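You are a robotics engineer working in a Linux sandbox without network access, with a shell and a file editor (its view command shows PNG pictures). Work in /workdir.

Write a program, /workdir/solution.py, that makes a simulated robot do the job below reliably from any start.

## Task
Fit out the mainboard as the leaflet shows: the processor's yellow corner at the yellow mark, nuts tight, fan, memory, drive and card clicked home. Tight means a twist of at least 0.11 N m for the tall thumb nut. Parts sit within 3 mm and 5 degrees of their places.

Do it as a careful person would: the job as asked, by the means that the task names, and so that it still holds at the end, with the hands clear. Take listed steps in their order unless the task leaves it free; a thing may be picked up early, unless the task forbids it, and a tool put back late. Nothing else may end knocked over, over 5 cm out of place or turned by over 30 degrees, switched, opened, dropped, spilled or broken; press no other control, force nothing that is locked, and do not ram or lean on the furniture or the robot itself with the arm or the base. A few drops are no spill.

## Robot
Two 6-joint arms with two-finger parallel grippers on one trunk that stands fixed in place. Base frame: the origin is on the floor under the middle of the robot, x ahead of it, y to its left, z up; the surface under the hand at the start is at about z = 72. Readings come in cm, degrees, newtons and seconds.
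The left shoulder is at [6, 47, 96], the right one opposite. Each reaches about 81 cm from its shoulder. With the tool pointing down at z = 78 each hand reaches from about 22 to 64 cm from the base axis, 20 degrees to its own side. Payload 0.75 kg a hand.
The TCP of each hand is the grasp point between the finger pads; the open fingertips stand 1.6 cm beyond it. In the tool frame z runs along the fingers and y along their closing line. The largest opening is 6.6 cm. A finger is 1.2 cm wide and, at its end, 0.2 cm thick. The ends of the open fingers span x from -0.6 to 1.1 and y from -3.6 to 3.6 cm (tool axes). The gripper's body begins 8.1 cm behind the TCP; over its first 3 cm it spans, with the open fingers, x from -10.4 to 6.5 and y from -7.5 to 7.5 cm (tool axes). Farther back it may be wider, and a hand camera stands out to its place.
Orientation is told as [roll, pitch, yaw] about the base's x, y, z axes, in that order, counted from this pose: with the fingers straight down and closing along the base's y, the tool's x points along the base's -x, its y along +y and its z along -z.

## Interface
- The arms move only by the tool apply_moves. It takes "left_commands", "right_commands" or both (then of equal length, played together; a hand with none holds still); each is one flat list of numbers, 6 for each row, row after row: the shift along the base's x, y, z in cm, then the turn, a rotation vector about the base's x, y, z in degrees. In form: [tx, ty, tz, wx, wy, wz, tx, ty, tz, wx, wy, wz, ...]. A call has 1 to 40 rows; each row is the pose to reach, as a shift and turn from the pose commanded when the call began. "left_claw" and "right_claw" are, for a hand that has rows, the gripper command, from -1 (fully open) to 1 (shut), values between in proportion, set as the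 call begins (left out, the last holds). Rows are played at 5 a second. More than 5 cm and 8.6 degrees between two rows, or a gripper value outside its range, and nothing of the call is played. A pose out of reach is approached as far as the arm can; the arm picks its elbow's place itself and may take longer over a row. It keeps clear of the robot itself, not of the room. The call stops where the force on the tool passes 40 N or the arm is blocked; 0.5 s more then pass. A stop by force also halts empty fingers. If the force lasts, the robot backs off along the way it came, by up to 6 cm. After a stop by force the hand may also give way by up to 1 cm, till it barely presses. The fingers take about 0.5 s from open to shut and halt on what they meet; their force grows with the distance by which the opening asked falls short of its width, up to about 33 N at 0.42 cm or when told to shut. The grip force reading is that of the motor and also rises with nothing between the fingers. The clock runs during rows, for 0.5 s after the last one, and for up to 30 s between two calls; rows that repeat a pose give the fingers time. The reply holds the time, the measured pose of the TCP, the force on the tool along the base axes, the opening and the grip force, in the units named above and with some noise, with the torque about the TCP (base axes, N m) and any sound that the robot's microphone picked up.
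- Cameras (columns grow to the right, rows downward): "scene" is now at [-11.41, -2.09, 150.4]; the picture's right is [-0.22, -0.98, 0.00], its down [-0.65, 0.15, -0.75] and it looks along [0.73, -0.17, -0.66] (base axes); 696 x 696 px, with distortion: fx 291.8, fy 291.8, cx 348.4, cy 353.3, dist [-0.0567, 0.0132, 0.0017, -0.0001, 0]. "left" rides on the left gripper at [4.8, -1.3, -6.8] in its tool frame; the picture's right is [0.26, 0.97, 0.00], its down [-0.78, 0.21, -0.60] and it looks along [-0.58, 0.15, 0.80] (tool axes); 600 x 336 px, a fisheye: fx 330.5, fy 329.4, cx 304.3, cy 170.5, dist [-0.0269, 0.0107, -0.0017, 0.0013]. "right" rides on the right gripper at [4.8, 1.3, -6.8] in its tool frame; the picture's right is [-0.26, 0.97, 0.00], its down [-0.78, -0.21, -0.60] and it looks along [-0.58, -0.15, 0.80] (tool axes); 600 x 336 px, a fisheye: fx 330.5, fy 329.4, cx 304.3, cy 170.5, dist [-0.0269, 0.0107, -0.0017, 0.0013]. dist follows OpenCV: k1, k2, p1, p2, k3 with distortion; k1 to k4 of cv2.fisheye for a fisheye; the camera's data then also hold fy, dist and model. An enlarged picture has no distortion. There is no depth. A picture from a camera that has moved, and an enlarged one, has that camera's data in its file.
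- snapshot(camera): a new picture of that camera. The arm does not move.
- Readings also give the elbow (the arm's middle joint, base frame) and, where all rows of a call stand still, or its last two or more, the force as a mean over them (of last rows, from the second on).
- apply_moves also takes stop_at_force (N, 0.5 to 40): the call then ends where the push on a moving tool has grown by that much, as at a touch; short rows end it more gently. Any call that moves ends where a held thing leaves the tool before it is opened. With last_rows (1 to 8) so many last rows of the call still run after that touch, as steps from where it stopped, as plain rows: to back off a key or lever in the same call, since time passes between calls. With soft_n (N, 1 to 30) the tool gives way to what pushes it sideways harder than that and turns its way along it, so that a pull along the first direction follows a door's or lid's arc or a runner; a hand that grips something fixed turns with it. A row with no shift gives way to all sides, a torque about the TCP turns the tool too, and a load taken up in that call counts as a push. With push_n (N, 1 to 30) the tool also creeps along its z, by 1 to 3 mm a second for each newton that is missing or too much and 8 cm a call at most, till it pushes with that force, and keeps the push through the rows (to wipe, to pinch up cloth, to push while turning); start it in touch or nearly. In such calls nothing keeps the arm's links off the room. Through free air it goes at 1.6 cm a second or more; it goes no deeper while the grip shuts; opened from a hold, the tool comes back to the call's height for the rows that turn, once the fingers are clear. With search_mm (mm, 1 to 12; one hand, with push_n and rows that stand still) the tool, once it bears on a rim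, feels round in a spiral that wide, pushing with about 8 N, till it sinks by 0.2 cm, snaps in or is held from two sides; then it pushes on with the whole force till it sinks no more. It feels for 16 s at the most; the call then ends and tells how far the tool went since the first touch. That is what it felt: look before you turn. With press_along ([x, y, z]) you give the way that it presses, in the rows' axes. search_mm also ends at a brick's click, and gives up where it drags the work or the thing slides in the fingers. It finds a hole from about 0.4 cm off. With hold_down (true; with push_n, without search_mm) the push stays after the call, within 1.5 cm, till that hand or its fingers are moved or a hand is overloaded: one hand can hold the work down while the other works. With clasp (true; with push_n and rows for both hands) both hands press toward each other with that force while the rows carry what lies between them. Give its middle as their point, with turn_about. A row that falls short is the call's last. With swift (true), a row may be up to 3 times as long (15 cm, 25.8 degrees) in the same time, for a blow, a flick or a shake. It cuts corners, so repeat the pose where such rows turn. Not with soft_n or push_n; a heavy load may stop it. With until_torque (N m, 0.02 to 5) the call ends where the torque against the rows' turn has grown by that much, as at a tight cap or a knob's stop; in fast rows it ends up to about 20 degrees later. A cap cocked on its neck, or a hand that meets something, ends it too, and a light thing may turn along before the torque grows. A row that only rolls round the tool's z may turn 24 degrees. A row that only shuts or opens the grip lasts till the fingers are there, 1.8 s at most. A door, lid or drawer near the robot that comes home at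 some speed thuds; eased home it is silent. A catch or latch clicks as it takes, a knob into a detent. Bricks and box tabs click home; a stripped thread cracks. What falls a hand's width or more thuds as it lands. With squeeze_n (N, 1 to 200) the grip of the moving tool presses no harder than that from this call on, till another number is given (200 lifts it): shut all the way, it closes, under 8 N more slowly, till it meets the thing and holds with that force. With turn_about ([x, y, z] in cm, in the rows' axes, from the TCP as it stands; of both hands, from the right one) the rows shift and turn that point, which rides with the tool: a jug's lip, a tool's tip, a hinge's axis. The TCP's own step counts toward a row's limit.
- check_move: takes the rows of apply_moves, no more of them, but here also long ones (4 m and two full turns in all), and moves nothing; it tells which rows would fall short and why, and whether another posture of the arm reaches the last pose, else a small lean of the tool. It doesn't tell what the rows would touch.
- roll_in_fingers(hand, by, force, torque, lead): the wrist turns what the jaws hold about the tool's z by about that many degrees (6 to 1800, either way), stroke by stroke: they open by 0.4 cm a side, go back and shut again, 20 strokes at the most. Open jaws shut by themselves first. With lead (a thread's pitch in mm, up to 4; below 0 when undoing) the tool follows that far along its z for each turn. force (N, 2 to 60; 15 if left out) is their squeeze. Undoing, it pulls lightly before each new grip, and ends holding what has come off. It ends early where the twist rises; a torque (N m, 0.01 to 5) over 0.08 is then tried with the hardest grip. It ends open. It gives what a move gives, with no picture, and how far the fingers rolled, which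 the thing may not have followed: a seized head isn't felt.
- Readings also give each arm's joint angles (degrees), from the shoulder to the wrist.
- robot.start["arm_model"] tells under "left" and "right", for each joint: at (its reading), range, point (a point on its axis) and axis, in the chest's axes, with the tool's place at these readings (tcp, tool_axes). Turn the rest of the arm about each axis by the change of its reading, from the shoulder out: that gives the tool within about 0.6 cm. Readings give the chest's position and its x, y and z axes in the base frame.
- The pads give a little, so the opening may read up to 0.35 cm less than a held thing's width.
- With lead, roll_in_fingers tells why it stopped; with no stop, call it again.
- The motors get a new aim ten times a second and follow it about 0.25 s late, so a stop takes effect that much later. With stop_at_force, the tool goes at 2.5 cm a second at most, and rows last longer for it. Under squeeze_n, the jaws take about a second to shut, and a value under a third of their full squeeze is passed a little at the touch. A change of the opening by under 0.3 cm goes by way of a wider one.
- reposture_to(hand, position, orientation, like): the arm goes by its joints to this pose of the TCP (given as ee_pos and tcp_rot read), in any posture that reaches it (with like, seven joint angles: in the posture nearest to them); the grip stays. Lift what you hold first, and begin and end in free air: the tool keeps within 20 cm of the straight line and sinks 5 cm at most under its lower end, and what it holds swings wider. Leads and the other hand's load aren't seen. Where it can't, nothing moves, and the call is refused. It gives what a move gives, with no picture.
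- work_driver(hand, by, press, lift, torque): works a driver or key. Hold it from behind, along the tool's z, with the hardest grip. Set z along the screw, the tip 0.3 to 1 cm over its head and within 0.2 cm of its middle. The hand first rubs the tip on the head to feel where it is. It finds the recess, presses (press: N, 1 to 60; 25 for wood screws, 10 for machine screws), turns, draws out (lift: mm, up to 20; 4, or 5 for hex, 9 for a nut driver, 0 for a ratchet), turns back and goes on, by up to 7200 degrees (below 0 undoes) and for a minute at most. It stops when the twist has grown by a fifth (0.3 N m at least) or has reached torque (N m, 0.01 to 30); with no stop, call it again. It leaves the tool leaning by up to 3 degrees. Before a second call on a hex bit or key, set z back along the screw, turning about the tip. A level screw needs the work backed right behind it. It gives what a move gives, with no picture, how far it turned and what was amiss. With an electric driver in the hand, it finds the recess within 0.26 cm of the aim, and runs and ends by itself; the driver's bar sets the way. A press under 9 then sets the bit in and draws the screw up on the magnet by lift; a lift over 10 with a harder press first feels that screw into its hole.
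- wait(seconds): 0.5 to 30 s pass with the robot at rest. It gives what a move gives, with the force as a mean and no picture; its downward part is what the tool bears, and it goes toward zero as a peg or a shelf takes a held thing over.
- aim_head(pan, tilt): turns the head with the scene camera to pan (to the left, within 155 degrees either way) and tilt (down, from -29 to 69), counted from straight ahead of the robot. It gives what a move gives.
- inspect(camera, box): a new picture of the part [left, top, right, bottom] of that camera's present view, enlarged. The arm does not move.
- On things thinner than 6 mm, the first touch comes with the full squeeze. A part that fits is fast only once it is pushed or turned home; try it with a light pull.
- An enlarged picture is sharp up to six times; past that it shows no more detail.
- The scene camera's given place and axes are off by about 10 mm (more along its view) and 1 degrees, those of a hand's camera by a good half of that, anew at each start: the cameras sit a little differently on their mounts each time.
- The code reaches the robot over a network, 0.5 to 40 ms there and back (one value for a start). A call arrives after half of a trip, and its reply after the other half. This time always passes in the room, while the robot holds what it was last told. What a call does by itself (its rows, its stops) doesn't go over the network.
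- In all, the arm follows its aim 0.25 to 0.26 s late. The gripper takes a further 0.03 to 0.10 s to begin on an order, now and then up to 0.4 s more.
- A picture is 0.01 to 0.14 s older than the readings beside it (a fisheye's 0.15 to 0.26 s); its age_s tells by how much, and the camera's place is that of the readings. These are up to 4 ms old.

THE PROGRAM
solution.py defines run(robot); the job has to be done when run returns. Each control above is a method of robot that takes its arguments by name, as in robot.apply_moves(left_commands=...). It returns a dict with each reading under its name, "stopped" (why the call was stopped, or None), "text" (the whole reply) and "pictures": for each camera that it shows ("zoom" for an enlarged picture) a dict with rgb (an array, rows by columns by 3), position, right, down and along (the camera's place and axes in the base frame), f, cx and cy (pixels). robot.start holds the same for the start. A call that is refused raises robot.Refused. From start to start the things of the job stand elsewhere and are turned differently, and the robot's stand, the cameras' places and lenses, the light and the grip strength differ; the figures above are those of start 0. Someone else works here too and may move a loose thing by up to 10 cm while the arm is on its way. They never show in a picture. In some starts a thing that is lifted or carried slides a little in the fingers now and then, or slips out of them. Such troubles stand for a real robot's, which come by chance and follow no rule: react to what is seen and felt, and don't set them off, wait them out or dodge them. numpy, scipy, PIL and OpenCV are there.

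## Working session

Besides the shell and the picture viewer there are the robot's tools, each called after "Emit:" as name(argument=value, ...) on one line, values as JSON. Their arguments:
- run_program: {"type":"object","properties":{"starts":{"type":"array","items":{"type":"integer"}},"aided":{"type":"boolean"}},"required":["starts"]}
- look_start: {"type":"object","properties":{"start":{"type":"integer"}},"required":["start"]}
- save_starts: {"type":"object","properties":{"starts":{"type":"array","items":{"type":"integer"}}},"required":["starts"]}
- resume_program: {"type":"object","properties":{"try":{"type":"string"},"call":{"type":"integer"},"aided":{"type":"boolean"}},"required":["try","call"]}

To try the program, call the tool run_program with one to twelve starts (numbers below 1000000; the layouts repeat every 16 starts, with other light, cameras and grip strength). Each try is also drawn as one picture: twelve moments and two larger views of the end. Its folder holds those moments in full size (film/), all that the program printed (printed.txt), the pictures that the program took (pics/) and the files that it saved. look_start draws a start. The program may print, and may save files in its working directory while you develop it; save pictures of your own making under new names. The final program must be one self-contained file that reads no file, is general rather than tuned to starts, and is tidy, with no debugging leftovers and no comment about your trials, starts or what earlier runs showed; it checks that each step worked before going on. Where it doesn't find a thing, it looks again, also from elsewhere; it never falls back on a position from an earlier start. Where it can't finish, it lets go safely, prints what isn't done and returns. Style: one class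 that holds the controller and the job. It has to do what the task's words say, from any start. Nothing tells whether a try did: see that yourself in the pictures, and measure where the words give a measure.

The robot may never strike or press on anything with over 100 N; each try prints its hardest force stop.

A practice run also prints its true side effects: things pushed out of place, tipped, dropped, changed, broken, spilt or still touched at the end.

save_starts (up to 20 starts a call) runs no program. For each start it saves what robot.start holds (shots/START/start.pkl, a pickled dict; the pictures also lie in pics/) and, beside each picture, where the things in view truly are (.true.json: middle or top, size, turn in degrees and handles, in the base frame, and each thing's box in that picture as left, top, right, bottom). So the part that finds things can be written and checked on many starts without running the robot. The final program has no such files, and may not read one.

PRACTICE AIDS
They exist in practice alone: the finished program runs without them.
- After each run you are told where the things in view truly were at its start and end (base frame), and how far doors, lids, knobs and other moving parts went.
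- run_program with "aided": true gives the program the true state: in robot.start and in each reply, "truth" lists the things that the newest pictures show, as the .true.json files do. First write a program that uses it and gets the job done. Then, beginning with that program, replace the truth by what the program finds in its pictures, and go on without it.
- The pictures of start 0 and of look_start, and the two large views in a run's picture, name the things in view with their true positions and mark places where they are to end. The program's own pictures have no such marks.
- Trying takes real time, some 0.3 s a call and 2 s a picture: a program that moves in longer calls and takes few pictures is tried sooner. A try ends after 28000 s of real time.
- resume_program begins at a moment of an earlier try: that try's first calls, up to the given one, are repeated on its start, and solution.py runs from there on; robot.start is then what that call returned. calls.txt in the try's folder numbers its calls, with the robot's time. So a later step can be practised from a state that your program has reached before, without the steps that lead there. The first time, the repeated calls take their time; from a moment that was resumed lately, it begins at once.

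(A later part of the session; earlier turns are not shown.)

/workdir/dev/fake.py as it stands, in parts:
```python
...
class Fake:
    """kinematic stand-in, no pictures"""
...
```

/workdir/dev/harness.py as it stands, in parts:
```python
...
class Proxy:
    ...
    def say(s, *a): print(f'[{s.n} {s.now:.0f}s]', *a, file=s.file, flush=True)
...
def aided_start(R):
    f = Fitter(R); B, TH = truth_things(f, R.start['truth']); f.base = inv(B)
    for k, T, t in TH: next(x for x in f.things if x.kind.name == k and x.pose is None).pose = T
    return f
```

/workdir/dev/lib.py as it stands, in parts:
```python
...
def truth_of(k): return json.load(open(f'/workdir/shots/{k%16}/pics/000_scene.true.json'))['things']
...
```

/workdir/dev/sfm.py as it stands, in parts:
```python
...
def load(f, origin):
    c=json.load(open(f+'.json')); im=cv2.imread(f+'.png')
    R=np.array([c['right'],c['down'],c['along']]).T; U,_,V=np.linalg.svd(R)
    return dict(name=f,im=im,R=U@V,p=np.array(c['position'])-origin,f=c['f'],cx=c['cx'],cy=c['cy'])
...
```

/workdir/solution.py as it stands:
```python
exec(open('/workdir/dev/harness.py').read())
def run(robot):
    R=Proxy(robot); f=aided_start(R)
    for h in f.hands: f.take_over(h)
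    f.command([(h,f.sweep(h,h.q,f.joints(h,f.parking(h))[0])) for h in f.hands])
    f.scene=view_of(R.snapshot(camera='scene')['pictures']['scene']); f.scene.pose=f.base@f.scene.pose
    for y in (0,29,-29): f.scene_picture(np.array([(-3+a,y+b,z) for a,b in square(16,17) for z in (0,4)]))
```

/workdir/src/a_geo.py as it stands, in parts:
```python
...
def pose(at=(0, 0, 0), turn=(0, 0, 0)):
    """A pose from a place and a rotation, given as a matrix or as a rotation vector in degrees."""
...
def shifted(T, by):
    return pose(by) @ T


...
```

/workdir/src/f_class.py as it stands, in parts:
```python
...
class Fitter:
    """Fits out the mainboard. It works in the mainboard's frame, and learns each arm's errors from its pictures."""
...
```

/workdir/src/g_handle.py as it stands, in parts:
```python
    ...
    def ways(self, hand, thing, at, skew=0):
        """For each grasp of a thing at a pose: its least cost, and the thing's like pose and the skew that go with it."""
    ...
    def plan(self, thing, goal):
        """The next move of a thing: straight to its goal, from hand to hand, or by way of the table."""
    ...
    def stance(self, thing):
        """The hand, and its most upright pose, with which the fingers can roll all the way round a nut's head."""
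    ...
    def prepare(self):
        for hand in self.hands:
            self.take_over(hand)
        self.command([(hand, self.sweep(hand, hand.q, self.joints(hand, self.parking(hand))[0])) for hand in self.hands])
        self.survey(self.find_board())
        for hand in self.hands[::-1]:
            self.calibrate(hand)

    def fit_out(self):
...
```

```bash
cd /workdir; cat src/g_handle.py
```

```text
    # ------------------------------------------------------------ planning

    def reach_cost(self, hand, T):
        """What it costs the arm to work at tool poses and just above them; infinite where it can't."""
        room = np.minimum(self.joints(hand, T)[1], self.joints(hand, shifted(T, 4 * Z))[1])
        return np.where((room > 3) & (T[..., 2, 2] < -0.5), (12 / room.clip(3)) ** 2, np.inf)

    def crowding(self, T, gap, but):
        """What it costs that the gripper is near other things at T; infinite where it would touch them."""
        clear = self.clearance(place(shifted(T, 0.4 * Z), gripper_points(gap)), but)
        return 0.1 / clear if clear > 0.15 else np.inf

    def ways(self, hand, thing, at, skew=0):
        """For each grasp of a thing at a pose: its least cost, and the thing's like pose and the skew that go with it."""
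        kind = thing.kind
        choices = [(T, angle) for T in at @ kind.turns for angle in np.unique(np.linspace(-skew, skew, 5))]
        tools = np.array([T @ pose(turn=angle * Z) for T, angle in choices]) @ np.array([g.pose for g in kind.grasps])[:, None]
        costs = self.reach_cost(hand, tools) + [abs(angle) / 3 for _, angle in choices]
        costs[np.abs(tools[..., 2, 1]) > 0.55] = np.inf
        best = np.zeros(len(costs), int)
        for g, row in enumerate(costs):
            for best[g] in np.argsort(row)[:np.isfinite(row).sum()]:
                row[best[g]] += self.crowding(tools[g, best[g]], kind.grasps[g].gap, thing)
                if np.isfinite(row[best[g]]):
                    break
        return Record(cost=costs[np.arange(len(costs)), best] + [g.cost for g in kind.grasps], choice=[choices[k] for k in best])

    def free_spots(self, thing):
        """Upright poses on the blue board or the pedestal where a thing has room, the handiest for both arms first."""
        kind, heights = thing.kind, height_map(self.standing(thing))
        spots = np.array([PEDESTAL] + [(x, y) for x in np.arange(-13, 10) for y in np.arange(-30, 31)])
        middle = height_at(heights, spots[:, None] + square(.7, .7))
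        level = middle.max(1)
        firm = (middle.min(1) == level) & ((np.abs(level - KIT_TOP) < 0.01) | (np.arange(len(spots)) == 0))
        shoulders = np.array([place(self.base, hand.arm.shoulder)[:2] for hand in self.hands])
        order = np.argsort(np.linalg.norm(spots[:, None] - shoulders, axis=2).max(1))
        turns = np.array([pose(turn=yaw * Z) for yaw in np.arange(0, 360 / len(kind.turns), 15)])
        poses = np.array([pose((*spots[k], level[k])) for k in order if firm[k]])[:, None] @ turns
        low, high = kind.form.low.min(0) - 0.6, kind.form.high.max(0) + 0.6
        foot = np.array([(x, y, 0, 1) for x in np.linspace(low[0], high[0], 12) for y in np.linspace(low[1], high[1], 12)])
        under = height_at(heights, np.einsum('syij,fj->syfi', poses[..., :2, :], foot)).max(-1)
        return poses[under < poses[..., 2, 3] + 0.01][:200000 // (len(kind.turns) * len(kind.grasps))]

    def by_way_of_the_table(self, thing, take, give, limit):
        """The best move that sets a thing down where it can be taken up in a better way, if it costs less than limit."""
        kind, spots = thing.kind, self.free_spots(thing)
        if not len(spots):
            return None
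        tools = (spots[:, None] @ kind.turns)[:, :, None] @ np.array([grasp.pose for grasp in kind.grasps])
        there = np.stack([self.reach_cost(hand, tools) for hand in self.hands], 1)
        ease = 0.7 * np.array([grasp.cost for grasp in kind.grasps])
        legs = [(there + np.array([way.cost - less for way in ways])[:, None]).reshape(len(spots), -1)
                for ways, less in ((take, ease), (give, 0))]
        total = legs[0].min(1) + legs[1].min(1) + DETOUR
        for k in np.argsort(total)[:min(300, (total < limit).sum())]:
            picks = [np.unravel_index(leg[k].argmin(), there.shape[1:]) for leg in legs]
            if np.isfinite(sum(self.crowding(tools[k, t, g], kind.grasps[g].gap, thing) for _, t, g in picks)):
                h, t, g = picks[0]
                return Record(cost=total[k], h=h, g=g, to=spots[k] @ kind.turns[t], last=False, meeting=None)

    def meeting(self, grasps):
        """Where the left and the right hand can both hold a thing with these grasps: its pose and the cost."""
        axes = np.array([grasp.pose[:3, 2] for grasp in grasps])
        down, across = unit(axes[0] + axes[1]), unit(axes[0] - axes[1])
        upright = inv(pose(grasps[0].pose[:3, 3], np.c_[np.cross(across, down), -across, -down]))
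        poses = np.array([self.base @ pose((x, y, TABLE + 19), yaw * Z) @ pose(turn=-lean * Y) @ upright
                          for x in (28, 33, 38) for y in (-8, 0, 8) for yaw in (-25, 0, 25) for lean in (0, 15)])
        costs = sum(self.reach_cost(hand, poses @ grasp.pose) + self.reach_cost(hand, poses @ grasp.pose @ pose(-8 * Z))
                    for hand, grasp in zip(self.hands, grasps)) / 2
        return poses[costs.argmin()], costs.min()

    def from_hand_to_hand(self, thing, take, give, limit):
        """The best move in which one hand passes a thing to the other, if it costs less than limit."""
        grasps = thing.kind.grasps
        jaws = {gap: shape(gripper(gap), 9) for gap in {size for grasp in grasps for size in (grasp.width, grasp.gap)}}
        total, best = np.array([take[h].cost[:, None] + give[1 - h].cost for h in (0, 1)]) + DETOUR + 2, None
        for h, g, second in zip(*np.unravel_index(np.argsort(total, None), total.shape)):
            if not total[h, g, second] < limit:
                break
            pair = grasps[g], grasps[second]
            if 0.35 > pair[0].pose[:3, 2] @ pair[1].pose[:3, 2] > -0.35 and all(
                    apart(jaws[a.width], a.pose, place(b.pose @ pose(-back * Z), gripper_points(size))) > 0.4
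                    for a, b in (pair, pair[::-1]) for size, back in ((b.width, 0), (b.gap, 0), (b.gap, 1.5))):
                meeting, cost = self.meeting(pair[::1 - 2 * h])
                if total[h, g, second] + cost < limit:
                    limit = total[h, g, second] + cost - 0.5
                    best = Record(cost=limit + 0.5, h=h, g=g, to=give[1 - h].choice[second][0], last=True,
                                  meeting=meeting, regrasp=pair[1])
        return best

    def plan(self, thing, goal):
        """The next move of a thing: straight to its goal, from hand to hand, or by way of the table."""
        kind = thing.kind
        take = [self.ways(hand, thing, thing.pose, kind.skew) for hand in self.hands]
        give = [self.ways(hand, thing, goal) for hand in self.hands]
        cost = np.array([a.cost + b.cost for a, b in zip(take, give)]) - [grasp.cost for grasp in kind.grasps]
        h, g = np.unravel_index(np.where(np.isnan(cost), np.inf, cost).argmin(), cost.shape)
        move = Record(cost=cost[h, g], h=h, g=g, to=give[h].choice[g][0], last=True, meeting=None)
        if kind.stands and move.cost > DETOUR:
            move = self.by_way_of_the_table(thing, take, give, move.cost) or move
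        if move.cost > 3 * DETOUR:
            move = self.from_hand_to_hand(thing, take, give, move.cost) or move
        move.thing, move.hand, move.grasp = thing, self.hands[move.h], kind.grasps[move.g]
        thing.pose, move.skew = take[move.h].choice[move.g]
        return move

    # ------------------------------------------------------------ taking and putting

    def sight(self, hand, thing, shift, turn, margin=None):
        """Looks at a thing and corrects its pose, which is known to about so many cm and degrees unless it was disturbed."""
        corners = place(self.pose_of(thing), thing.kind.skin)
        view = self.look(hand, margin and (corners[:, None] + margin * np.r_[np.eye(3), -np.eye(3)]).reshape(-1, 3))
        prior, holder, tool = self.pose_of(thing), self.holder(thing), self.tool(hand)
        if holder is hand:
            covs = [spread_about(place(tool, TIP), prior, tool, [a, .05, a], [1, b, 1]) for a, b in ((shift, turn), (.6, 12))]
        else:
            covs = [spread_about(corners.mean(0), prior, np.eye(4), a, b) for a, b in ((shift, turn), (.5 + shift, 8))]
        found = judge(view, thing.form, prior, *covs, self.bench + self.in_the_way(view, thing))
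        self.say('sight', thing.kind.name, view.placed, found.rival, found.count, step_to(found.pose, prior))  #DEV
        self.show(view, thing, found.pose)  #DEV
        if found.support < 0.45 or found.score < 0.1:
            raise RuntimeError(f"the {thing.kind.name} isn't where it was")
        if holder:
            thing.grip = inv(self.tool(holder)) @ found.pose
        else:
            thing.pose = found.pose
        return step_to(found.pose @ pose(thing.form.centre), prior @ pose(thing.form.centre))

    def set_gap(self, hand, gap):
        hand.gap = gap
        self.command([(hand, [hand.row])])

    def set_load(self, hand, thing):
        hand.held = thing
        hand.lag[LOAD], hand.lag_doubt[LOAD], hand.lag_doubt[:, LOAD] = 0, 0, 0
        if thing:
            hand.lag[LOAD], hand.lag_doubt[LOAD, LOAD] = thing.kind.weight, (0.5 * thing.kind.weight) ** 2

    def grips(self, hand):
        return -0.5 < self.reply[hand.side + '_finger_gap'] - hand.grasp.width < 0.4

    def over(self, thing, tool, more):
        """The tool's pose, drawn back till the fingertips clear a thing by so much."""
        up = approach(tool)[:, 2]
        near = place(self.pose_of(thing), thing.kind.skin) - place(tool, TIP)
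        return shifted(tool, up * ((near @ up)[np.abs(near @ approach(tool)[:, 0]) < 3].max(initial=0) + more))

    def close_on(self, hand, thing, grasp, skew=0):
        """Brings the open fingers down round a thing, looking on the way, and shuts them."""
        def target():
            return self.pose_of(thing) @ pose(turn=skew * Z) @ grasp.pose

        self.come_down(hand, self.over(thing, target(), 0.6), TIP, (.3, .3, 1))
        self.sight(hand, thing, .15, 1, 2)
        miss = self.come_down(hand, target(), TIP, (.2, min(.2, (grasp.gap - grasp.width) / 4), .12))
        self.say('at grasp', step_to(target(), self.tool(hand)))  #DEV
        if miss > 3:
            raise RuntimeError(f"the fingers don't get round the {thing.kind.name}")
        self.set_gap(hand, 0)
        self.say('gap', self.reply[hand.side + '_finger_gap'], self.reply[hand.side + '_grip_force'])  #DEV
        if not self.grips(hand):
            raise RuntimeError(f'the fingers missed the {thing.kind.name}')
        tip = pose(TIP)
        free = step_to(inv(self.tool(hand)) @ target() @ tip, tip) * [1, 0, 1, 0, 1, 0]
        return nudge(tip, free) @ inv(grasp.pose @ tip)

    def pick(self, move):
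        """Takes up a thing, unless a closer look calls for a new plan."""
        hand, thing = move.hand, move.thing
        hand.grasp, hand.gap = move.grasp, OPEN if move.skew else move.grasp.gap
        self.travel(hand, self.over(thing, thing.pose @ pose(turn=move.skew * Z) @ move.grasp.pose, 2.6))
        level = np.abs(thing.pose[2, :3]).max() > 0.9995
        change = self.sight(hand, thing, .5, (1, 1, 2) if level else 4)
        if np.linalg.norm(change[:3]) > 1.5 or np.linalg.norm(change[3:]) > 6:
            return
        thing.grip = self.close_on(hand, thing, move.grasp, move.skew)
        hand.source, thing.pose = self.tool(hand) @ thing.grip, None
        self.set_load(hand, thing)
        self.slide(hand, shifted(self.tool(hand), 2.5 * Z))
        self.sight(hand, thing, .1, 1, 2)

    def hand_over(self, move):
        """Passes the held thing to the other hand, in free air."""
        giver, taker, thing = move.hand, self.other(move.hand), move.thing
        taker.grasp, taker.gap = move.regrasp, move.regrasp.gap
        self.travel(giver, move.meeting @ inv(thing.grip))
        self.sight(giver, thing, .1, 1)
        self.travel(taker, self.pose_of(thing) @ move.regrasp.pose @ pose(-8 * Z))
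        self.sight(taker, thing, .6, 3)
        self.slide(taker, self.over(thing, self.pose_of(thing) @ move.regrasp.pose, 2.5), 8)
        self.sight(taker, thing, .25, 2)
        thing.grip, taker.source = self.close_on(taker, thing, move.regrasp), thing.kind.home
        self.set_load(giver, None)
        self.set_load(taker, thing)
        self.set_gap(giver, move.grasp.gap)
        self.slide(giver, self.tool(giver) @ pose(-8 * Z), 6)
        self.park(giver)
        self.sight(taker, thing, .15, 2)

    def bear_down(self, hand, to, force):
        """Lowers the held thing toward a pose and presses it down with about that force."""
        path, count = self.straight(hand, to @ inv(hand.held.grip), 2), int(force / 5) + 1
        tip = forward(hand.arm, path[-1])[0][:3, :3] @ TIP
        lead = (lever(tip) @ jacobian(hand.arm, path[-1]))[2] * -force / (100 * DEG * STIFFNESS)
        rows = self.lead_rows(hand, path, True)[0][:-2]
        rows = [*np.linspace(hand.row, rows[0], int(np.abs(rows[0] - hand.row).max() / 3) + 2)[1:-1], *rows]
        rows += [rows[-1] + lead * (k + 1) / count for k in range(count)]
        self.press(hand, rows + rows[-1:] * 2)
        self.say('down', force, step_to(to, self.pose_of(hand.held)), self.reply[hand.side + '_force'])  #DEV

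    def feel_in(self, hand, force):
        """Feels round for the place right under the held thing, and pushes it in."""
        down = inv(offset(hand.error[BASE]) @ self.base)[:3, :3] @ -Z
        self.press(hand, [hand.row] * 3, push_n=force, search_mm=4, press_along=down.tolist())

    def press(self, hand, rows, **options):
        """Plays rows in touch with the mainboard, which may shift a little under them."""
        self.command([(hand, rows)], **options)
        for each in self.hands:
            each.doubt[BASE, BASE] += spread((1, 1, 0), (0, 0, 3)) * (0.2 if options else 0.03) ** 2
        if not self.grips(hand):
            raise RuntimeError('the fingers lost their hold')

    def relax(self, hand):
        self.command([(hand, np.linspace(hand.row, self.aim_for(hand, hand.q), 4)[1:])])

    def line_up(self, hand, to, height):
        """Brings the held thing right above a pose."""
        thing = hand.held
        self.travel(hand, shifted(to, (height + 2) * Z) @ inv(thing.grip))
        self.sight(hand, thing, .08, 1, 3)
        self.come_down(hand, shifted(to, (height + 1) * Z) @ inv(thing.grip), thing.grip[:3, 3], 1)
        self.sight(hand, thing, .06, .7, 2)
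        self.come_down(hand, shifted(to, (height + 0.4) * Z) @ inv(thing.grip), thing.grip[:3, 3], (.1, .1, .4))
        self.say('settled', step_to(shifted(to, (height + .4) * Z), self.pose_of(thing)))  #DEV

    def let_go(self, hand):
        thing = hand.held
        self.relax(hand)
        thing.pose = self.pose_of(thing)
        self.set_load(hand, None)
        self.set_gap(hand, hand.grasp.gap)
        self.slide(hand, self.over(thing, self.tool(hand), 1))

    def sits(self, thing, goal):
        """Whether a thing is seen to be down in its place."""
        off = min((step_to(self.pose_of(thing) @ turn, goal) for turn in thing.kind.turns), key=lambda step: abs(step[5]))
        self.say('sits', off)  #DEV
        return np.hypot(*off[:2]) < 0.17 and off[2] < 0.55 * thing.kind.entry and np.hypot(*off[3:5]) < 3.5 and (
            abs(off[5]) < 3 or len(thing.kind.turns) > 4)

    def click_home(self, hand, goal):
        """Presses the held thing down ever harder till it is heard to snap in."""
        thing, snaps = hand.held, self.snaps
        self.bear_down(hand, goal, 1)
        for force in (8, 15, 22):
            if self.snaps == snaps and force == 15 and self.pose_of(thing)[2, 3] > goal[2, 3] + 0.35:
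                self.feel_in(hand, 10)
            if self.snaps == snaps:
                here = self.pose_of(thing)
                self.bear_down(hand, shifted(here, min(goal[2, 3] - here[2, 3], 0) * Z), force)
        return self.snaps > snaps

    def lay_in(self, hand, goal):
        """Lowers the held thing into its place, and feels for the place if the thing stays on its rim."""
        thing = hand.held
        self.bear_down(hand, goal, 1)
        for feel in (True, False):
            self.relax(hand)
            self.sight(hand, thing, .08, 1, 3)
            if self.sits(thing, goal):
                return True
            if feel:
                self.feel_in(hand, 6)

    def put(self, hand, move):
        """Sets the held thing down as planned, and tells whether it is now in its place."""
        thing, kind = move.thing, move.thing.kind
        self.line_up(hand, move.to, kind.entry if move.last else 0.1)
        checkpoint(self, 'lined')  #DEV
        if not move.last:
            self.bear_down(hand, move.to, 1)
        elif not (self.click_home if kind.clicks else self.lay_in)(hand, move.to):
            raise RuntimeError(f"the {kind.name} doesn't go home")
        thing.done = move.last and kind.clicks
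        self.let_go(hand)
        self.sight(hand, thing, .15, 1.5, 2)
        if thing.done: self.sits(thing, move.to)  #DEV
        if thing.done or move.last and self.sits(thing, move.to):
            thing.done, thing.pose = True, move.to

    def put_back(self, hand):
        """Returns the held thing to where it came from."""
        self.travel(hand, shifted(hand.source, 2.5 * Z) @ inv(hand.held.grip))
        self.bear_down(hand, hand.source, 1)
        self.let_go(hand)

    # ------------------------------------------------------------ screwing

    def stance(self, thing):
        """The hand, and its most upright pose, with which the fingers can roll all the way round a nut's head."""
        rolls = np.array([pose(turn=angle * Z) @ pose(-TIP) for angle in range(0, 360, 30)])
        options = [(hand, lean, pose(thing.pose[:3, 3] + NUT_GRIP * Z, way * Z) @ pose(turn=lean * Y) @ pose(turn=DOWN) @ rolls)
                   for hand in self.hands for lean in range(0, 45, 5) for way in range(0, 360 if lean else 1, 15)]
        costs = [np.median(self.reach_cost(hand, poses)) + (lean / 12) ** 2 + (hand is not self.move.hand) for hand, lean, poses in options]
        for k in np.argsort(costs)[:np.isfinite(costs).sum()]:
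            hand, lean, poses = options[k]
            points = place(pose(-SCREW_TRAVEL * Z), np.concatenate([place(T, gripper_points(NUT_GAP)) for T in poses]))
            self.say('stance', hand.side, lean, self.clearance(points, thing))  #DEV
            if self.clearance(points, thing) > -0.05:
                return hand, min(poses, key=lambda T: abs(self.joints(hand, T)[0][5] + 130 * hand.arm.sense))
        raise RuntimeError('no hand can turn the nut')

    def swivel(self, hand, point, angle, gap, wait=0):
        """Sets the fingers and rolls the last joint to an angle, while the wrist keeps them on the upright through a point."""
        path = np.tile(hand.q, (int(abs(angle - hand.q[5]) / 24) + 2, 1))
        path[:, 5], hand.gap = np.linspace(hand.q[5], angle, len(path)), gap
        for q in path:
            T = self.tool(hand, q)
            slopes = (lever(T[:3, :3] @ TIP) @ jacobian(hand.arm, q))[:2, 3:5]
            q[3:5] += np.linalg.solve(slopes, (point - place(T, TIP))[:2])
        rows = [np.r_[hand.row[:3], row[3:]] for row in self.lead_rows(hand, path, False)[0]]
        self.command([(hand, rows[:1] * wait + rows[1:-3])], swift=True)

    def screw_down(self, thing):
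        """Runs a nut down its stud stroke by stroke, and goes on till the shut fingers slip on it several times over."""
        hand, stance = self.stance(thing)
        hand.gap, grip, twists, turned = NUT_GAP, thing.pose[:3, 3] + NUT_GRIP * Z, [], 0
        self.travel(hand, shifted(stance, 2.5 * Z))
        self.look(hand, grip + [(x, y, -3) for x, y in square(5, 5)])
        self.come_down(hand, stance, TIP, .2)
        while len(twists) < 4 and turned < 4500:
            span = 35 if twists else 168 if turned < 2200 else 85
            self.swivel(hand, grip, -span * hand.arm.sense, NUT_GAP, 2 * (span < 168))
            aim = grip - min(turned / 2600, 1) * SCREW_TRAVEL * Z
            if np.linalg.norm(place(self.tool(hand), TIP) - aim) > 0.25:
                self.come_down(hand, shifted(self.tool(hand), aim - place(self.tool(hand), TIP)), TIP, (.25, .25, .15))
            self.swivel(hand, grip, span * hand.arm.sense, 0, 2 * (span < 168))
            twist = STIFFNESS[5] * (span - hand.arm.sense * self.reply[hand.side + '_joint angles'][6])
            twists += [twist] * bool(twist > 0.08 and turned > 1300)
            turned += 2 * span
            self.say('stroke', span, round(twist, 3), round(span - hand.arm.sense * hand.q[5], 2), round(np.dot(self.reply[hand.side + '_wrist_torque'], self.read_tool(hand.side)[:3, 2]), 3), place(self.tool(hand), TIP) - aim, self.reply[hand.side + '_finger_gap'], self.reply[hand.side + '_grip_force'], self.nut_truth(thing))  #DEV
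        self.set_gap(hand, NUT_GAP)
        self.slide(hand, self.over(thing, self.tool(hand), 1))
        thing.pose = seated = shifted(thing.pose, -SCREW_TRAVEL * Z)
        self.sight(hand, thing, .2, 1, 2)
        self.sits(thing, seated)  #DEV
        thing.pose = seated
        self.say('twists', np.array(twists))  #DEV

    # ------------------------------------------------------------ the job

    def recover(self, patient):
        """Gets the hands clear after a mishap. Unless it is patient with a thing that is still held, it looks round anew."""
        for hand in self.hands:
            self.take_over(hand)
            if hand.held and not self.grips(hand):
                hand.held.near = np.r_[self.pose_of(hand.held)[:2, 3], KIT_TOP]
                self.set_load(hand, None)
            if hand.gap == 0 and not hand.held:
                self.set_gap(hand, hand.grasp.gap)
            if self.clearance(place(self.tool(hand), self.body(hand))) < 1.5:
                self.slide(hand, self.within_reach(hand, shifted(self.tool(hand), 2.5 * Z)))
        holder = next((hand for hand in self.hands if hand.held), None)
        if holder and not patient:
            self.put_back(holder)
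        if not (holder and patient):
            self.park(*self.hands)
            self.survey([self.scene_view(middle) for middle in REGIONS])

    def advance(self, kind, goal):
        """Makes the next move that brings a part of this kind to its place."""
        if not any(hand.held for hand in self.hands):
            self.move = min((self.plan(thing, goal) for thing in self.things if thing.kind is kind and not thing.done),
                            key=lambda move: move.cost)
            self.say('PLAN', kind.name, self.move.hand.side, round(self.move.cost, 1), 'pitch', self.move.grasp.pitch, self.move.grasp.shift, 'skew', self.move.skew, self.move.last, self.move.meeting is not None and (self.move.regrasp.pitch, self.move.regrasp.shift))  #DEV
            if np.isinf(self.move.cost):
                raise RuntimeError(f'no hand can get at the {kind.name}')
            self.pick(self.move)
        if self.move.hand.held and self.move.meeting is not None:
            self.hand_over(self.move)
        if self.holder(self.move.thing):
            self.put(self.holder(self.move.thing), self.move)

    def install(self, kind, goal):
        """Brings a part of this kind to its place, trying again after mishaps."""
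        mishaps, self.move = 0, None
        for _ in range(12):
            try:
                self.advance(kind, goal)
            except (RuntimeError, self.robot.Refused) as mishap:
                mishaps += 1
                print(f'Fitting the {kind.name}: {mishap}')
                self.say('MISHAP', mishap)  #DEV
                self.recover(patient=mishaps % 3 > 0)
            if self.move and self.move.thing.done:
                return self.move.thing
        raise RuntimeError(f"the {kind.name} can't be fitted")

    def prepare(self):
        for hand in self.hands:
            self.take_over(hand)
        self.command([(hand, self.sweep(hand, hand.q, self.joints(hand, self.parking(hand))[0])) for hand in self.hands])
        self.survey(self.find_board())
        for hand in self.hands[::-1]:
            self.calibrate(hand)

    def fit_out(self):
        for kind in self.kinds:
            for goal in kind.places:
                if any(thing.done and thing.kind is kind and np.linalg.norm((thing.pose - goal)[:2, 3]) < 1 for thing in self.things): continue  #DEV
                checkpoint(self, kind.name)  #DEV
                thing = self.install(kind, goal)
                if kind.name == 'nut':
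                    checkpoint(self, 'screw')  #DEV
                    self.screw_down(thing)
        self.park(*self.hands)
```

```bash
cd /workdir; cat dev/lib.py; cat > dev/t17.py <<'E'
exec(open('/workdir/dev/fake.py').read().split("if __name__")[0])
os.makedirs('/tmp/fake',exist_ok=True); os.chdir('/tmp/fake')
for k in map(int,sys.argv[1:]):
    f=aided_start(Proxy(Fake(k))); out=[]; t0=time.time(); f.say=lambda *a:None
    P=pickle.load(open(f'/workdir/dev/found_{k}.pkl','rb'))
    if all(p is not None for p in P):
        for t,p in zip(f.things,P): t.pose=p
    for kind in f.kinds:
        for goal in kind.places:
            s=kind.name[:4]+' '
            for i in range(3):
                m=f.move=min((f.plan(t,goal) for t in f.things if t.kind is kind and not t.done),key=lambda m:m.cost); t=m.thing
                if np.isinf(m.cost): s+='NONE'; break
                s+=f'{m.hand.side[0]}{m.grasp.pitch}'+(f'/{m.grasp.shift}' if m.grasp.shift else '')+(f'sk{m.skew}' if m.skew else '')+f'({m.cost:.1f})'; t.pose=m.to
                if m.meeting is not None: s+=f'=H{m.regrasp.pitch}/{m.regrasp.shift}'
                if m.last: break
                s+=f'>{m.to[0,3]:.0f},{m.to[1,3]:.0f}>'
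            t.pose=goal; t.done=True
            if kind.name=='nut':
                try: h,T=f.stance(t); s+=f'[{h.side[0]}{np.degrees(np.arccos(-T[2,2])):.0f}]'
                except RuntimeError: s+='[NOSTANCE]'
                t.pose=shifted(goal,-.43*Z)
            out.append(s)
    print(k,' | '.join(out),round(time.time()-t0,1),flush=True)
E
export OMP_NUM_THREADS=1 OPENBLAS_NUM_THREADS=1; (timeout 550 python dev/t17.py 0 1 2 3 4 5 6 7 > /tmp/p1.txt 2>&1 &  timeout 550 python dev/t17.py 8 9 10 11 12 13 14 15 > /tmp/p2.txt 2>&1; wait); cat /tmp/p1.txt /tmp/p2.txt
```

```text
import glob, json, pickle, sys, os, time
PAR = json.load(open('/workdir/dev/par.json')) if os.path.exists('/workdir/dev/par.json') else {}
USED = {}
def P(name, default):
    USED[name] = default
    return PAR.get(name, default)
for _f in sorted(glob.glob('/workdir/src/[a-e]_*.py')): exec(compile(open(_f).read(), _f, 'exec'))
np.set_printoptions(precision=2, suppress=True, linewidth=200)
def load_pic(f):
    c = json.load(open(f+'.json')); c['rgb'] = cv2.imread(f+'.png')[..., ::-1]
    v = view_of(c); v.name = f
    return v
def tool_of(r, h): return pose(r[h+'_ee_pos'], Rotation.from_euler('xyz', r[h+'_tcp_rot'], degrees=True).as_matrix() @ DOWN)
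def overlay(view, things, others=(), s=2, gamma=.75, crop=None, count=2500):
    im = cv2.resize((255*(view.rgb[..., ::-1]/255)**gamma).astype(np.uint8), None, fx=s, fy=s, interpolation=cv2.INTER_CUBIC)
    for k, (form, T) in enumerate(things):
        e = outline(view, form, T, [t for j, t in enumerate(things) if j != k]+list(others), count=count)
        for p in e.pixels:
            cv2.circle(im, tuple(int(v) for v in ((p+.5)*s-.5)*16), 12, [(255,0,255),(0,255,255),(0,0,255),(255,255,0)][k % 4], -1, cv2.LINE_AA, 4)
    if crop is not None: im = im[int(crop[1]*s):int(crop[3]*s), int(crop[0]*s):int(crop[2]*s)]
    return im
def sheet(ims, cols, size=None, out='/workdir/view/m.png'):
    if size: ims = [cv2.resize(i, None, fx=size/max(i.shape[:2]), fy=size/max(i.shape[:2]), interpolation=cv2.INTER_AREA) for i in ims]
    H = max(i.shape[0] for i in ims); W = max(i.shape[1] for i in ims)
    ims = [np.pad(i, ((0, H-i.shape[0]), (0, W-i.shape[1]), (0, 0))) for i in ims]
    while len(ims) % cols: ims.append(ims[0]*0)
    cv2.imwrite(out, np.vstack([np.hstack(ims[i:i+cols]) for i in range(0, len(ims), cols)]))
MOUNT={'left':pose([4.75,-1.257,-6.78],[-31.14,-23.95,72.42]),'right':pose([4.75,1.257,-6.78],[-25.69,-33.34,100.8])}
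KIND={'processor':'processor','finned heatsink':'heatsink','tall thumb nut':'nut','white heatsink fan':'fan','red memory stick':'stick','plug-in drive':'drive','graphics card':'card'}
def truth_of(k): return json.load(open(f'/workdir/shots/{k%16}/pics/000_scene.true.json'))['things']
def true_pose(t):
    k=KIND[t['name']]; c=np.array(t['centre'])
    T=pose(c,[0,0,t['yaw']+90])
    return T@pose([.75*(k=='card'),-.52*(k=='card'),-t['size'][2]/2])
def plot(panels, cols, w=300, h=240, out='/workdir/view/m.png'):
    ims=[]; C=[(200,60,0),(0,0,220),(0,150,0),(150,0,150),(0,140,200),(80,80,80)]
    for title,series in panels:
        im=np.full((h,w,3),255,np.uint8); A=np.concatenate([np.c_[x,y] for x,y in series]); lo,hi=A.min(0),A.max(0)+1e-9
        f=lambda p:(np.array([8,h-16])+(p-lo)/(hi-lo)*[w-16,-(h-34)])
        z=f(np.zeros(2)).astype(int); cv2.line(im,(0,z[1]),(w,z[1]),(200,200,200)); cv2.line(im,(z[0],0),(z[0],h),(200,200,200))
        for k,(x,y) in enumerate(series):
            p=f(np.c_[x,y]).astype(np.int32); cv2.polylines(im,[p],False,C[k%6],1,cv2.LINE_AA)
            for u in p: cv2.circle(im,tuple(map(int,u)),1,C[k%6],-1)
        cv2.putText(im,f'{title} y {lo[1]:.2f}..{hi[1]:.2f}',(2,11),0,.38,(0,0,0)); cv2.putText(im,f'x {lo[0]:.2f}..{hi[0]:.2f}',(2,h-3),0,.38,(0,0,0)); cv2.rectangle(im,(0,0),(w-1,h-1),(0,0,0)); ims.append(im)
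    sheet(ims,cols,out=out)
/workdir/dev/t17.py:20: RuntimeWarning: invalid value encountered in arccos
  try: h,T=f.stance(t); s+=f'[{h.side[0]}{np.degrees(np.arccos(-T[2,2])):.0f}]'
0 proc r25(3.6) | heat l-20(12.7)>1,26>r40/-1.4(7.7) | nut r10(1.3)[r10] | nut r-25(2.8)[r5] | nut l-15(5.4)>-13,16>r5(0.8)[r0] | nut l-15(5.3)>-13,16>r5(0.6)[rnan] | fan l40sk-12.5(14.2)>-13,16>r-10(1.1) | stic r0(0.5) | stic r0(0.8) | driv r0(0.4) | card r0(0.3) 16.4
1 proc l-5(6.2)>-13,13>r15(1.9) | heat l-35/1.4(9.2) | nut r-25(2.7)[r15] | nut l10(5.3)>-13,7>r5(0.9)[r5] | nut l15(1.7)[r5] | nut l35(4.3)[r0] | fan l10(6.6)>-13,14>r-15(1.9) | stic r5(0.5) | stic r5(0.8) | driv r0(0.6) | card r0/1.6(9.6)=H10/-1.6 14.0
2 proc l25(4.9) | heat l30(3.9) | nut l20(1.8)[l15] | nut l30(4.1)[r30] | nut l10(0.9)[l5] | nut l20(2.1)[l20] | fan l25(3.5) | stic r20(2.2) | stic r15(1.8) | driv r5(0.8) | card r5/-1.6(9.6)=H5/1.6 7.3
3 proc l15(2.1) | heat l10(2.0) | nut l10(1.0)[l10] | nut l-25(2.6)[r5] | nut l5(0.7)[l0] | nut l15(1.4)[r0] | fan l15(1.7) | stic r5(0.6) | stic r5(0.8) | driv r5(0.7) | card r0(0.4) 4.5
4 proc l25(4.0) | heat l25(3.2) | nut l15(1.7)[l15] | nut l35(4.1)[r10] | nut l10(0.9)[l5] | nut l-25(2.5)[r5] | fan l25(4.1) | stic r5(0.6) | stic r5(0.8) | driv r0(0.6) | card r5(0.6) 8.7
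5 proc l30(4.6) | heat l25(3.4) | nut l20(1.8)[l15] | nut l30(4.1)[r30] | nut l10(0.9)[l5] | nut l20(2.1)[l20] | fan l25(3.9) | stic r20(2.2) | stic r15(1.8) | driv r5(0.8) | card r20(2.1) 7.3
6 proc r15(2.6) | heat l-15(6.5)>-3,19>r15(1.7) | nut r-10(0.9)[r0] | nut r15(1.6)[r0] | nut l20(1.9)[r0] | nut r-30(3.6)[r0] | fan l15(5.6)>-13,14>r0(0.9) | stic r-5(0.6) | stic r-5(1.0) | driv r5(0.9) | card r0(0.3) 8.7
7 proc l15(2.1) | heat l15(1.5) | nut l-10(1.0)[l10] | nut r20(2.6)[r5] | nut l5(0.6)[l0] | nut l15(1.5)[r0] | fan l15(1.6) | stic r5(0.5) | stic r5(0.8) | driv r5(0.7) | card r-15/1.6(9.1)=H15/0 5.1
8 proc l-5(6.2)>-13,13>r15(2.0) | heat l35/-1.4(6.8) | nut l25(2.9)[r15] | nut r25(2.9)[r5] | nut l15(1.7)[r5] | nut r-30(3.4)[r0] | fan l10(6.6)>-13,14>r-15(1.9) | stic r5(0.5) | stic r5(0.8) | driv r0(0.6) | card r10/1.6(10.0)=H10/-1.6 8.5
9 proc r15(2.1) | heat l5(5.9)>-3,19>r15(1.5) | nut r5(0.7)[r0] | nut r-20(2.2)[r0] | nut l20(1.9)[r0] | nut l5(4.9)>-12,13>r5(0.5)[r0] | fan l15(5.7)>-13,14>r0(0.9) | stic r-5(0.6) | stic r-5(1.0) | driv r5(0.9) | card r20/-1.6(12.5)=H-20/-1.6 11.0
10 proc l25(4.0) | heat l25(3.3) | nut l15(1.6)[l15] | nut r-30(3.9)[r10] | nut l10(0.9)[l5] | nut l-25(2.4)[r5] | fan l25(3.2) | stic r5(0.6) | stic r5(0.8) | driv r0(0.6) | card r5(9.6)=H15/-1.6 6.4
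11 proc l10(7.4)>-13,13>r20(3.2) | heat l-35(14.1)=H35/-1.4 | nut r30(3.6)[r25] | nut r-40(5.9)[r10] | nut l25(2.7)[r15] | nut l-15(5.5)>-13,6>r5(0.8)[r5] | fan l20(7.6)>-13,14>r-20(2.9) | stic r5(0.7) | stic r5(0.8) | driv r0(0.5) | card r-10(9.5)=H20/-1.6 13.6
/workdir/dev/t17.py:20: RuntimeWarning: invalid value encountered in arccos
  try: h,T=f.stance(t); s+=f'[{h.side[0]}{np.degrees(np.arccos(-T[2,2])):.0f}]'
12 proc r10(1.2) | heat l-10(5.5)>-3,19>r5(0.8) | nut r10(0.8)[r0] | nut r10(1.1)[rnan] | nut r30(3.7)[r0] | nut r-30(4.3)[r0] | fan r20(2.7) | stic r0(0.7) | stic r-5(1.2) | driv r-5(0.9) | card r0(0.3) 8.3
13 proc l25(4.8) | heat l25(3.9) | nut l20(1.8)[l15] | nut l30(4.1)[r30] | nut l10(0.9)[l5] | nut l20(2.1)[l20] | fan l25(3.5) | stic r20(2.2) | stic r15(1.8) | driv r5(0.8) | card r20(2.2) 6.7
14 proc r15(2.2) | heat l35/-1.4(7.8) | nut r15(1.5)[r0] | nut r-25(2.8)[r0] | nut l20(1.9)[r0] | nut r-30(4.5)[r0] | fan r-25(3.3) | stic r-5(0.6) | stic r-5(1.0) | driv r5(0.9) | card r5(10.1)=H15/-1.6 8.6
15 proc l25(4.0) | heat l25(3.2) | nut l15(1.7)[l15] | nut l35(4.2)[r10] | nut l10(0.9)[l5] | nut NONE[r5] | fan l25(3.2) | stic r5(0.6) | stic r5(0.8) | driv r0(0.6) | card r5(0.6) 12.4
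```

```bash
cd /workdir; cat > solution.py <<'E'
exec(open('/workdir/dev/harness.py').read())
def run(robot):
    R=Proxy(robot); R.watch=True; f=Fitter(R)
    try:
        f.prepare(); f.fit_out()
    except Exception: R.say(traceback.format_exc()); print(traceback.format_exc())
    pickle.dump(R.log,open('log.pkl','wb'))
E
cat > dev/t29.py <<'E'
exec(open('/workdir/dev/fake.py').read().split("if __name__")[0])
os.makedirs('/tmp/fake',exist_ok=True); os.chdir('/tmp/fake')
k=15
f=aided_start(Proxy(Fake(k))); f.say=lambda *a:None
P=pickle.load(open(f'/workdir/dev/found_{k}.pkl','rb'))
for t,p in zip(f.things,P): t.pose=p; print(t.kind.name,p[:3,3],p[:3,2])
print([ (t['centre'],t['size'],t['yaw']) for t in truth_of(k) if 'nut' in t['name']])
t=[t for t in f.things if t.kind.name=='nut' and t.pose[2,2]<.9][0]
for h in f.hands:
    w=f.ways(h,t,t.pose); print(h.side,[(g.pitch,round(c,1)) for g,c in zip(t.kind.grasps,w.cost)])
E
python dev/t29.py
```

```text
processor [-3.32 19.02  2.23] [-0. -0.  1.]
heatsink [-7.04 41.84  0.8 ] [0.03 0.15 0.99]
nut [-7.87 32.14  1.2 ] [0. 0. 1.]
nut [-8.17 28.63  1.2 ] [0. 0. 1.]
nut [-10.78  24.23   1.2 ] [0. 0. 1.]
nut [-15.59  17.8    0.45] [0.05 0.99 0.14]
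fan [ 5.26 19.03  1.21] [-0. -0.  1.]
stick [-10.34 -23.49   1.2 ] [0. 0. 1.]
stick [ -5.33 -23.49   1.2 ] [0. 0. 1.]
drive [ -7.81 -35.02   1.2 ] [0. 0. 1.]
card [  4.25 -24.55   1.2 ] [0. 0. 1.]
[([29.7, 16.6, 72.8], [1.6, 1.6, 3.8], -7.0), ([34.5, 21.2, 75.1], [1.6, 1.6, 3.8], -90.0), ([37.1, 25.6, 75.1], [1.6, 1.6, 3.8], 23.0), ([37.4, 29.1, 75.1], [1.6, 1.6, 3.8], -177.0)]
left [(np.int64(-55), np.float64(inf)), (np.int64(-50), np.float64(inf)), (np.int64(-45), np.float64(inf)), (np.int64(-40), np.float64(inf)), (np.int64(-35), np.float64(inf)), (np.int64(-30), np.float64(inf)), (np.int64(-25), np.float64(inf)), (np.int64(-20), np.float64(inf)), (np.int64(-15), np.float64(inf)), (np.int64(-10), np.float64(inf)), (np.int64(-5), np.float64(inf)), (np.int64(0), np.float64(inf)), (np.int64(5), np.float64(inf)), (np.int64(10), np.float64(inf)), (np.int64(15), np.float64(inf)), (np.int64(20), np.float64(inf)), (np.int64(25), np.float64(inf)), (np.int64(30), np.float64(inf)), (np.int64(35), np.float64(inf)), (np.int64(40), np.float64(inf)), (np.int64(45), np.float64(inf)), (np.int64(50), np.float64(inf)), (np.int64(55), np.float64(inf)), (np.int64(-55), np.float64(inf)), (np.int64(-50), np.float64(inf)), (np.int64(-45), np.float64(inf)), (np.int64(-40), np.float64(inf)), (np.int64(-35), np.float64(inf)), (np.int64(-30), np.float64(inf)), (np.int64(-25), np.float64(inf)), (np.int64(-20), np.float64(inf)), (np.int64(-15), np.float64(inf)), (np.int64(-10), np.float64(inf)), (np.int64(-5), np.float64(inf)), (np.int64(0), np.float64(inf)), (np.int64(5), np.float64(inf)), (np.int64(10), np.float64(inf)), (np.int64(15), np.float64(inf)), (np.int64(20), np.float64(inf)), (np.int64(25), np.float64(inf)), (np.int64(30), np.float64(inf)), (np.int64(35), np.float64(inf)), (np.int64(40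), np.float64(inf)), (np.int64(45), np.float64(inf)), (np.int64(50), np.float64(inf)), (np.int64(55), np.float64(inf))]
right [(np.int64(-55), np.float64(inf)), (np.int64(-50), np.float64(inf)), (np.int64(-45), np.float64(inf)), (np.int64(-40), np.float64(inf)), (np.int64(-35), np.float64(inf)), (np.int64(-30), np.float64(inf)), (np.int64(-25), np.float64(inf)), (np.int64(-20), np.float64(inf)), (np.int64(-15), np.float64(inf)), (np.int64(-10), np.float64(inf)), (np.int64(-5), np.float64(inf)), (np.int64(0), np.float64(inf)), (np.int64(5), np.float64(inf)), (np.int64(10), np.float64(inf)), (np.int64(15), np.float64(inf)), (np.int64(20), np.float64(inf)), (np.int64(25), np.float64(inf)), (np.int64(30), np.float64(inf)), (np.int64(35), np.float64(inf)), (np.int64(40), np.float64(inf)), (np.int64(45), np.float64(inf)), (np.int64(50), np.float64(inf)), (np.int64(55), np.float64(inf)), (np.int64(-55), np.float64(inf)), (np.int64(-50), np.float64(inf)), (np.int64(-45), np.float64(inf)), (np.int64(-40), np.float64(inf)), (np.int64(-35), np.float64(inf)), (np.int64(-30), np.float64(inf)), (np.int64(-25), np.float64(inf)), (np.int64(-20), np.float64(inf)), (np.int64(-15), np.float64(inf)), (np.int64(-10), np.float64(inf)), (np.int64(-5), np.float64(inf)), (np.int64(0), np.float64(inf)), (np.int64(5), np.float64(inf)), (np.int64(10), np.float64(inf)), (np.int64(15), np.float64(inf)), (np.int64(20), np.float64(inf)), (np.int64(25), np.float64(inf)), (np.int64(30), np.float64(inf)), (np.int64(35), np.float64(inf)), (np.int64(40), np.float64(inf)), (np.int64(45), np.float64(inf)), (np.int64(50), np.float64(inf)), (np.int64(55), np.float64(inf))]
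```

Emit:
run_program(starts=[3], aided=true)

```text
start 3: the program ran to its end; ended at 451 s after 239 calls; force stops 0; side effects: none; picture: runs/029_start3/film.png
truly, at the start (base frame, cm): processor middle [37.0, 16.0, 74.4], turned -90.0 degrees; finned heatsink middle [45.8, 36.6, 74.5], turned -30.0 degrees; tall thumb nut middle [32.5, 12.5, 75.1], turned 167.0 degrees; tall thumb nut middle [25.2, 19.0, 73.9], turned 167.0 degrees; tall thumb nut middle [31.6, 25.9, 75.1], turned 144.0 degrees; tall thumb nut middle [33.0, 37.1, 73.9], turned -74.0 degrees; white heatsink fan middle [45.5, 16.0, 73.9], turned -90.0 degrees; red memory stick middle [29.9, -26.5, 75.0], turned 180.0 degrees; red memory stick middle [34.9, -26.5, 75.0], turned 180.0 degrees; plug-in drive middle [32.5, -38.0, 75.0], turned -90.0 degrees; graphics card middle [43.8, -27.0, 76.7], turned -90.0 degrees; test mainboard middle [40.3, -3.0, 75.6], turned -90.0 degrees; blue kit board middle [38.5, -3.0, 73.2], turned -90.0 degrees; mainboard leaflet middle [64.3, 7.6, 85.7], turned -89.0 degrees
truly, at the end (base frame, cm): finned heatsink middle [42.9, -1.6, 77.5], turned 90.0 degrees; tall thumb nut middle [32.5, 12.5, 75.1], turned 167.0 degrees; tall thumb nut middle [25.2, 19.0, 73.9], turned 167.0 degrees; tall thumb nut middle [31.6, 25.9, 75.1], turned 144.0 degrees; tall thumb nut middle [33.0, 37.1, 73.9], turned -74.0 degrees; white heatsink fan middle [45.5, 16.0, 73.9], turned -90.0 degrees; red memory stick middle [29.9, -26.5, 75.0], turned 180.0 degrees; red memory stick middle [34.9, -26.5, 75.0], turned 180.0 degrees; plug-in drive middle [32.5, -38.0, 75.0], turned -90.0 degrees; graphics card middle [43.8, -27.0, 76.7], turned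 -90.0 degrees; laptop battery middle [28.0, -64.0, 72.8], turned -89.0 degrees; solid state drive middle [37.0, -60.0, 72.7], turned -92.0 degrees; blue brush middle [27.0, 71.3, 72.3], turned -82.0 degrees; blue parts tray middle [32.5, -71.0, 72.9], turned -90.0 degrees; plastic spudger middle [31.0, 71.0, 72.2], turned -94.0 degrees; solid state drive middle [37.0, -71.5, 72.7], turned -87.0 degrees
Fitting the processor: the fingers missed the processor
Fitting the processor: the fingers lost their hold
Fitting the nut: the nut isn't where it was
Fitting the nut: the nut isn't where it was
Fitting the nut: the nut isn't where it was
Fitting the nut: the nut isn't where it was
Fitting the nut: the nut isn't where it was
Fitting the nut: the nut isn't where it was
Fitting the nut: the nut isn't where it was
Fitting the nut: the nut isn't where it was
Fitting the nut: the nut isn't where it was
Fitting the nut: the nut isn't where it was
Fitting the nut: the nut isn't where it was
Fitting the nut: the nut isn't where it was
Traceback (most recent call last):
  File "solution.py", line 5, in run
    f.prepare(); f.fit_out()
                 ~~~~~~~~~^^
  File "fitter", line 811, in fit_out
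  File "fitter", line 796, in install
RuntimeError: the nut can't be fitted
```

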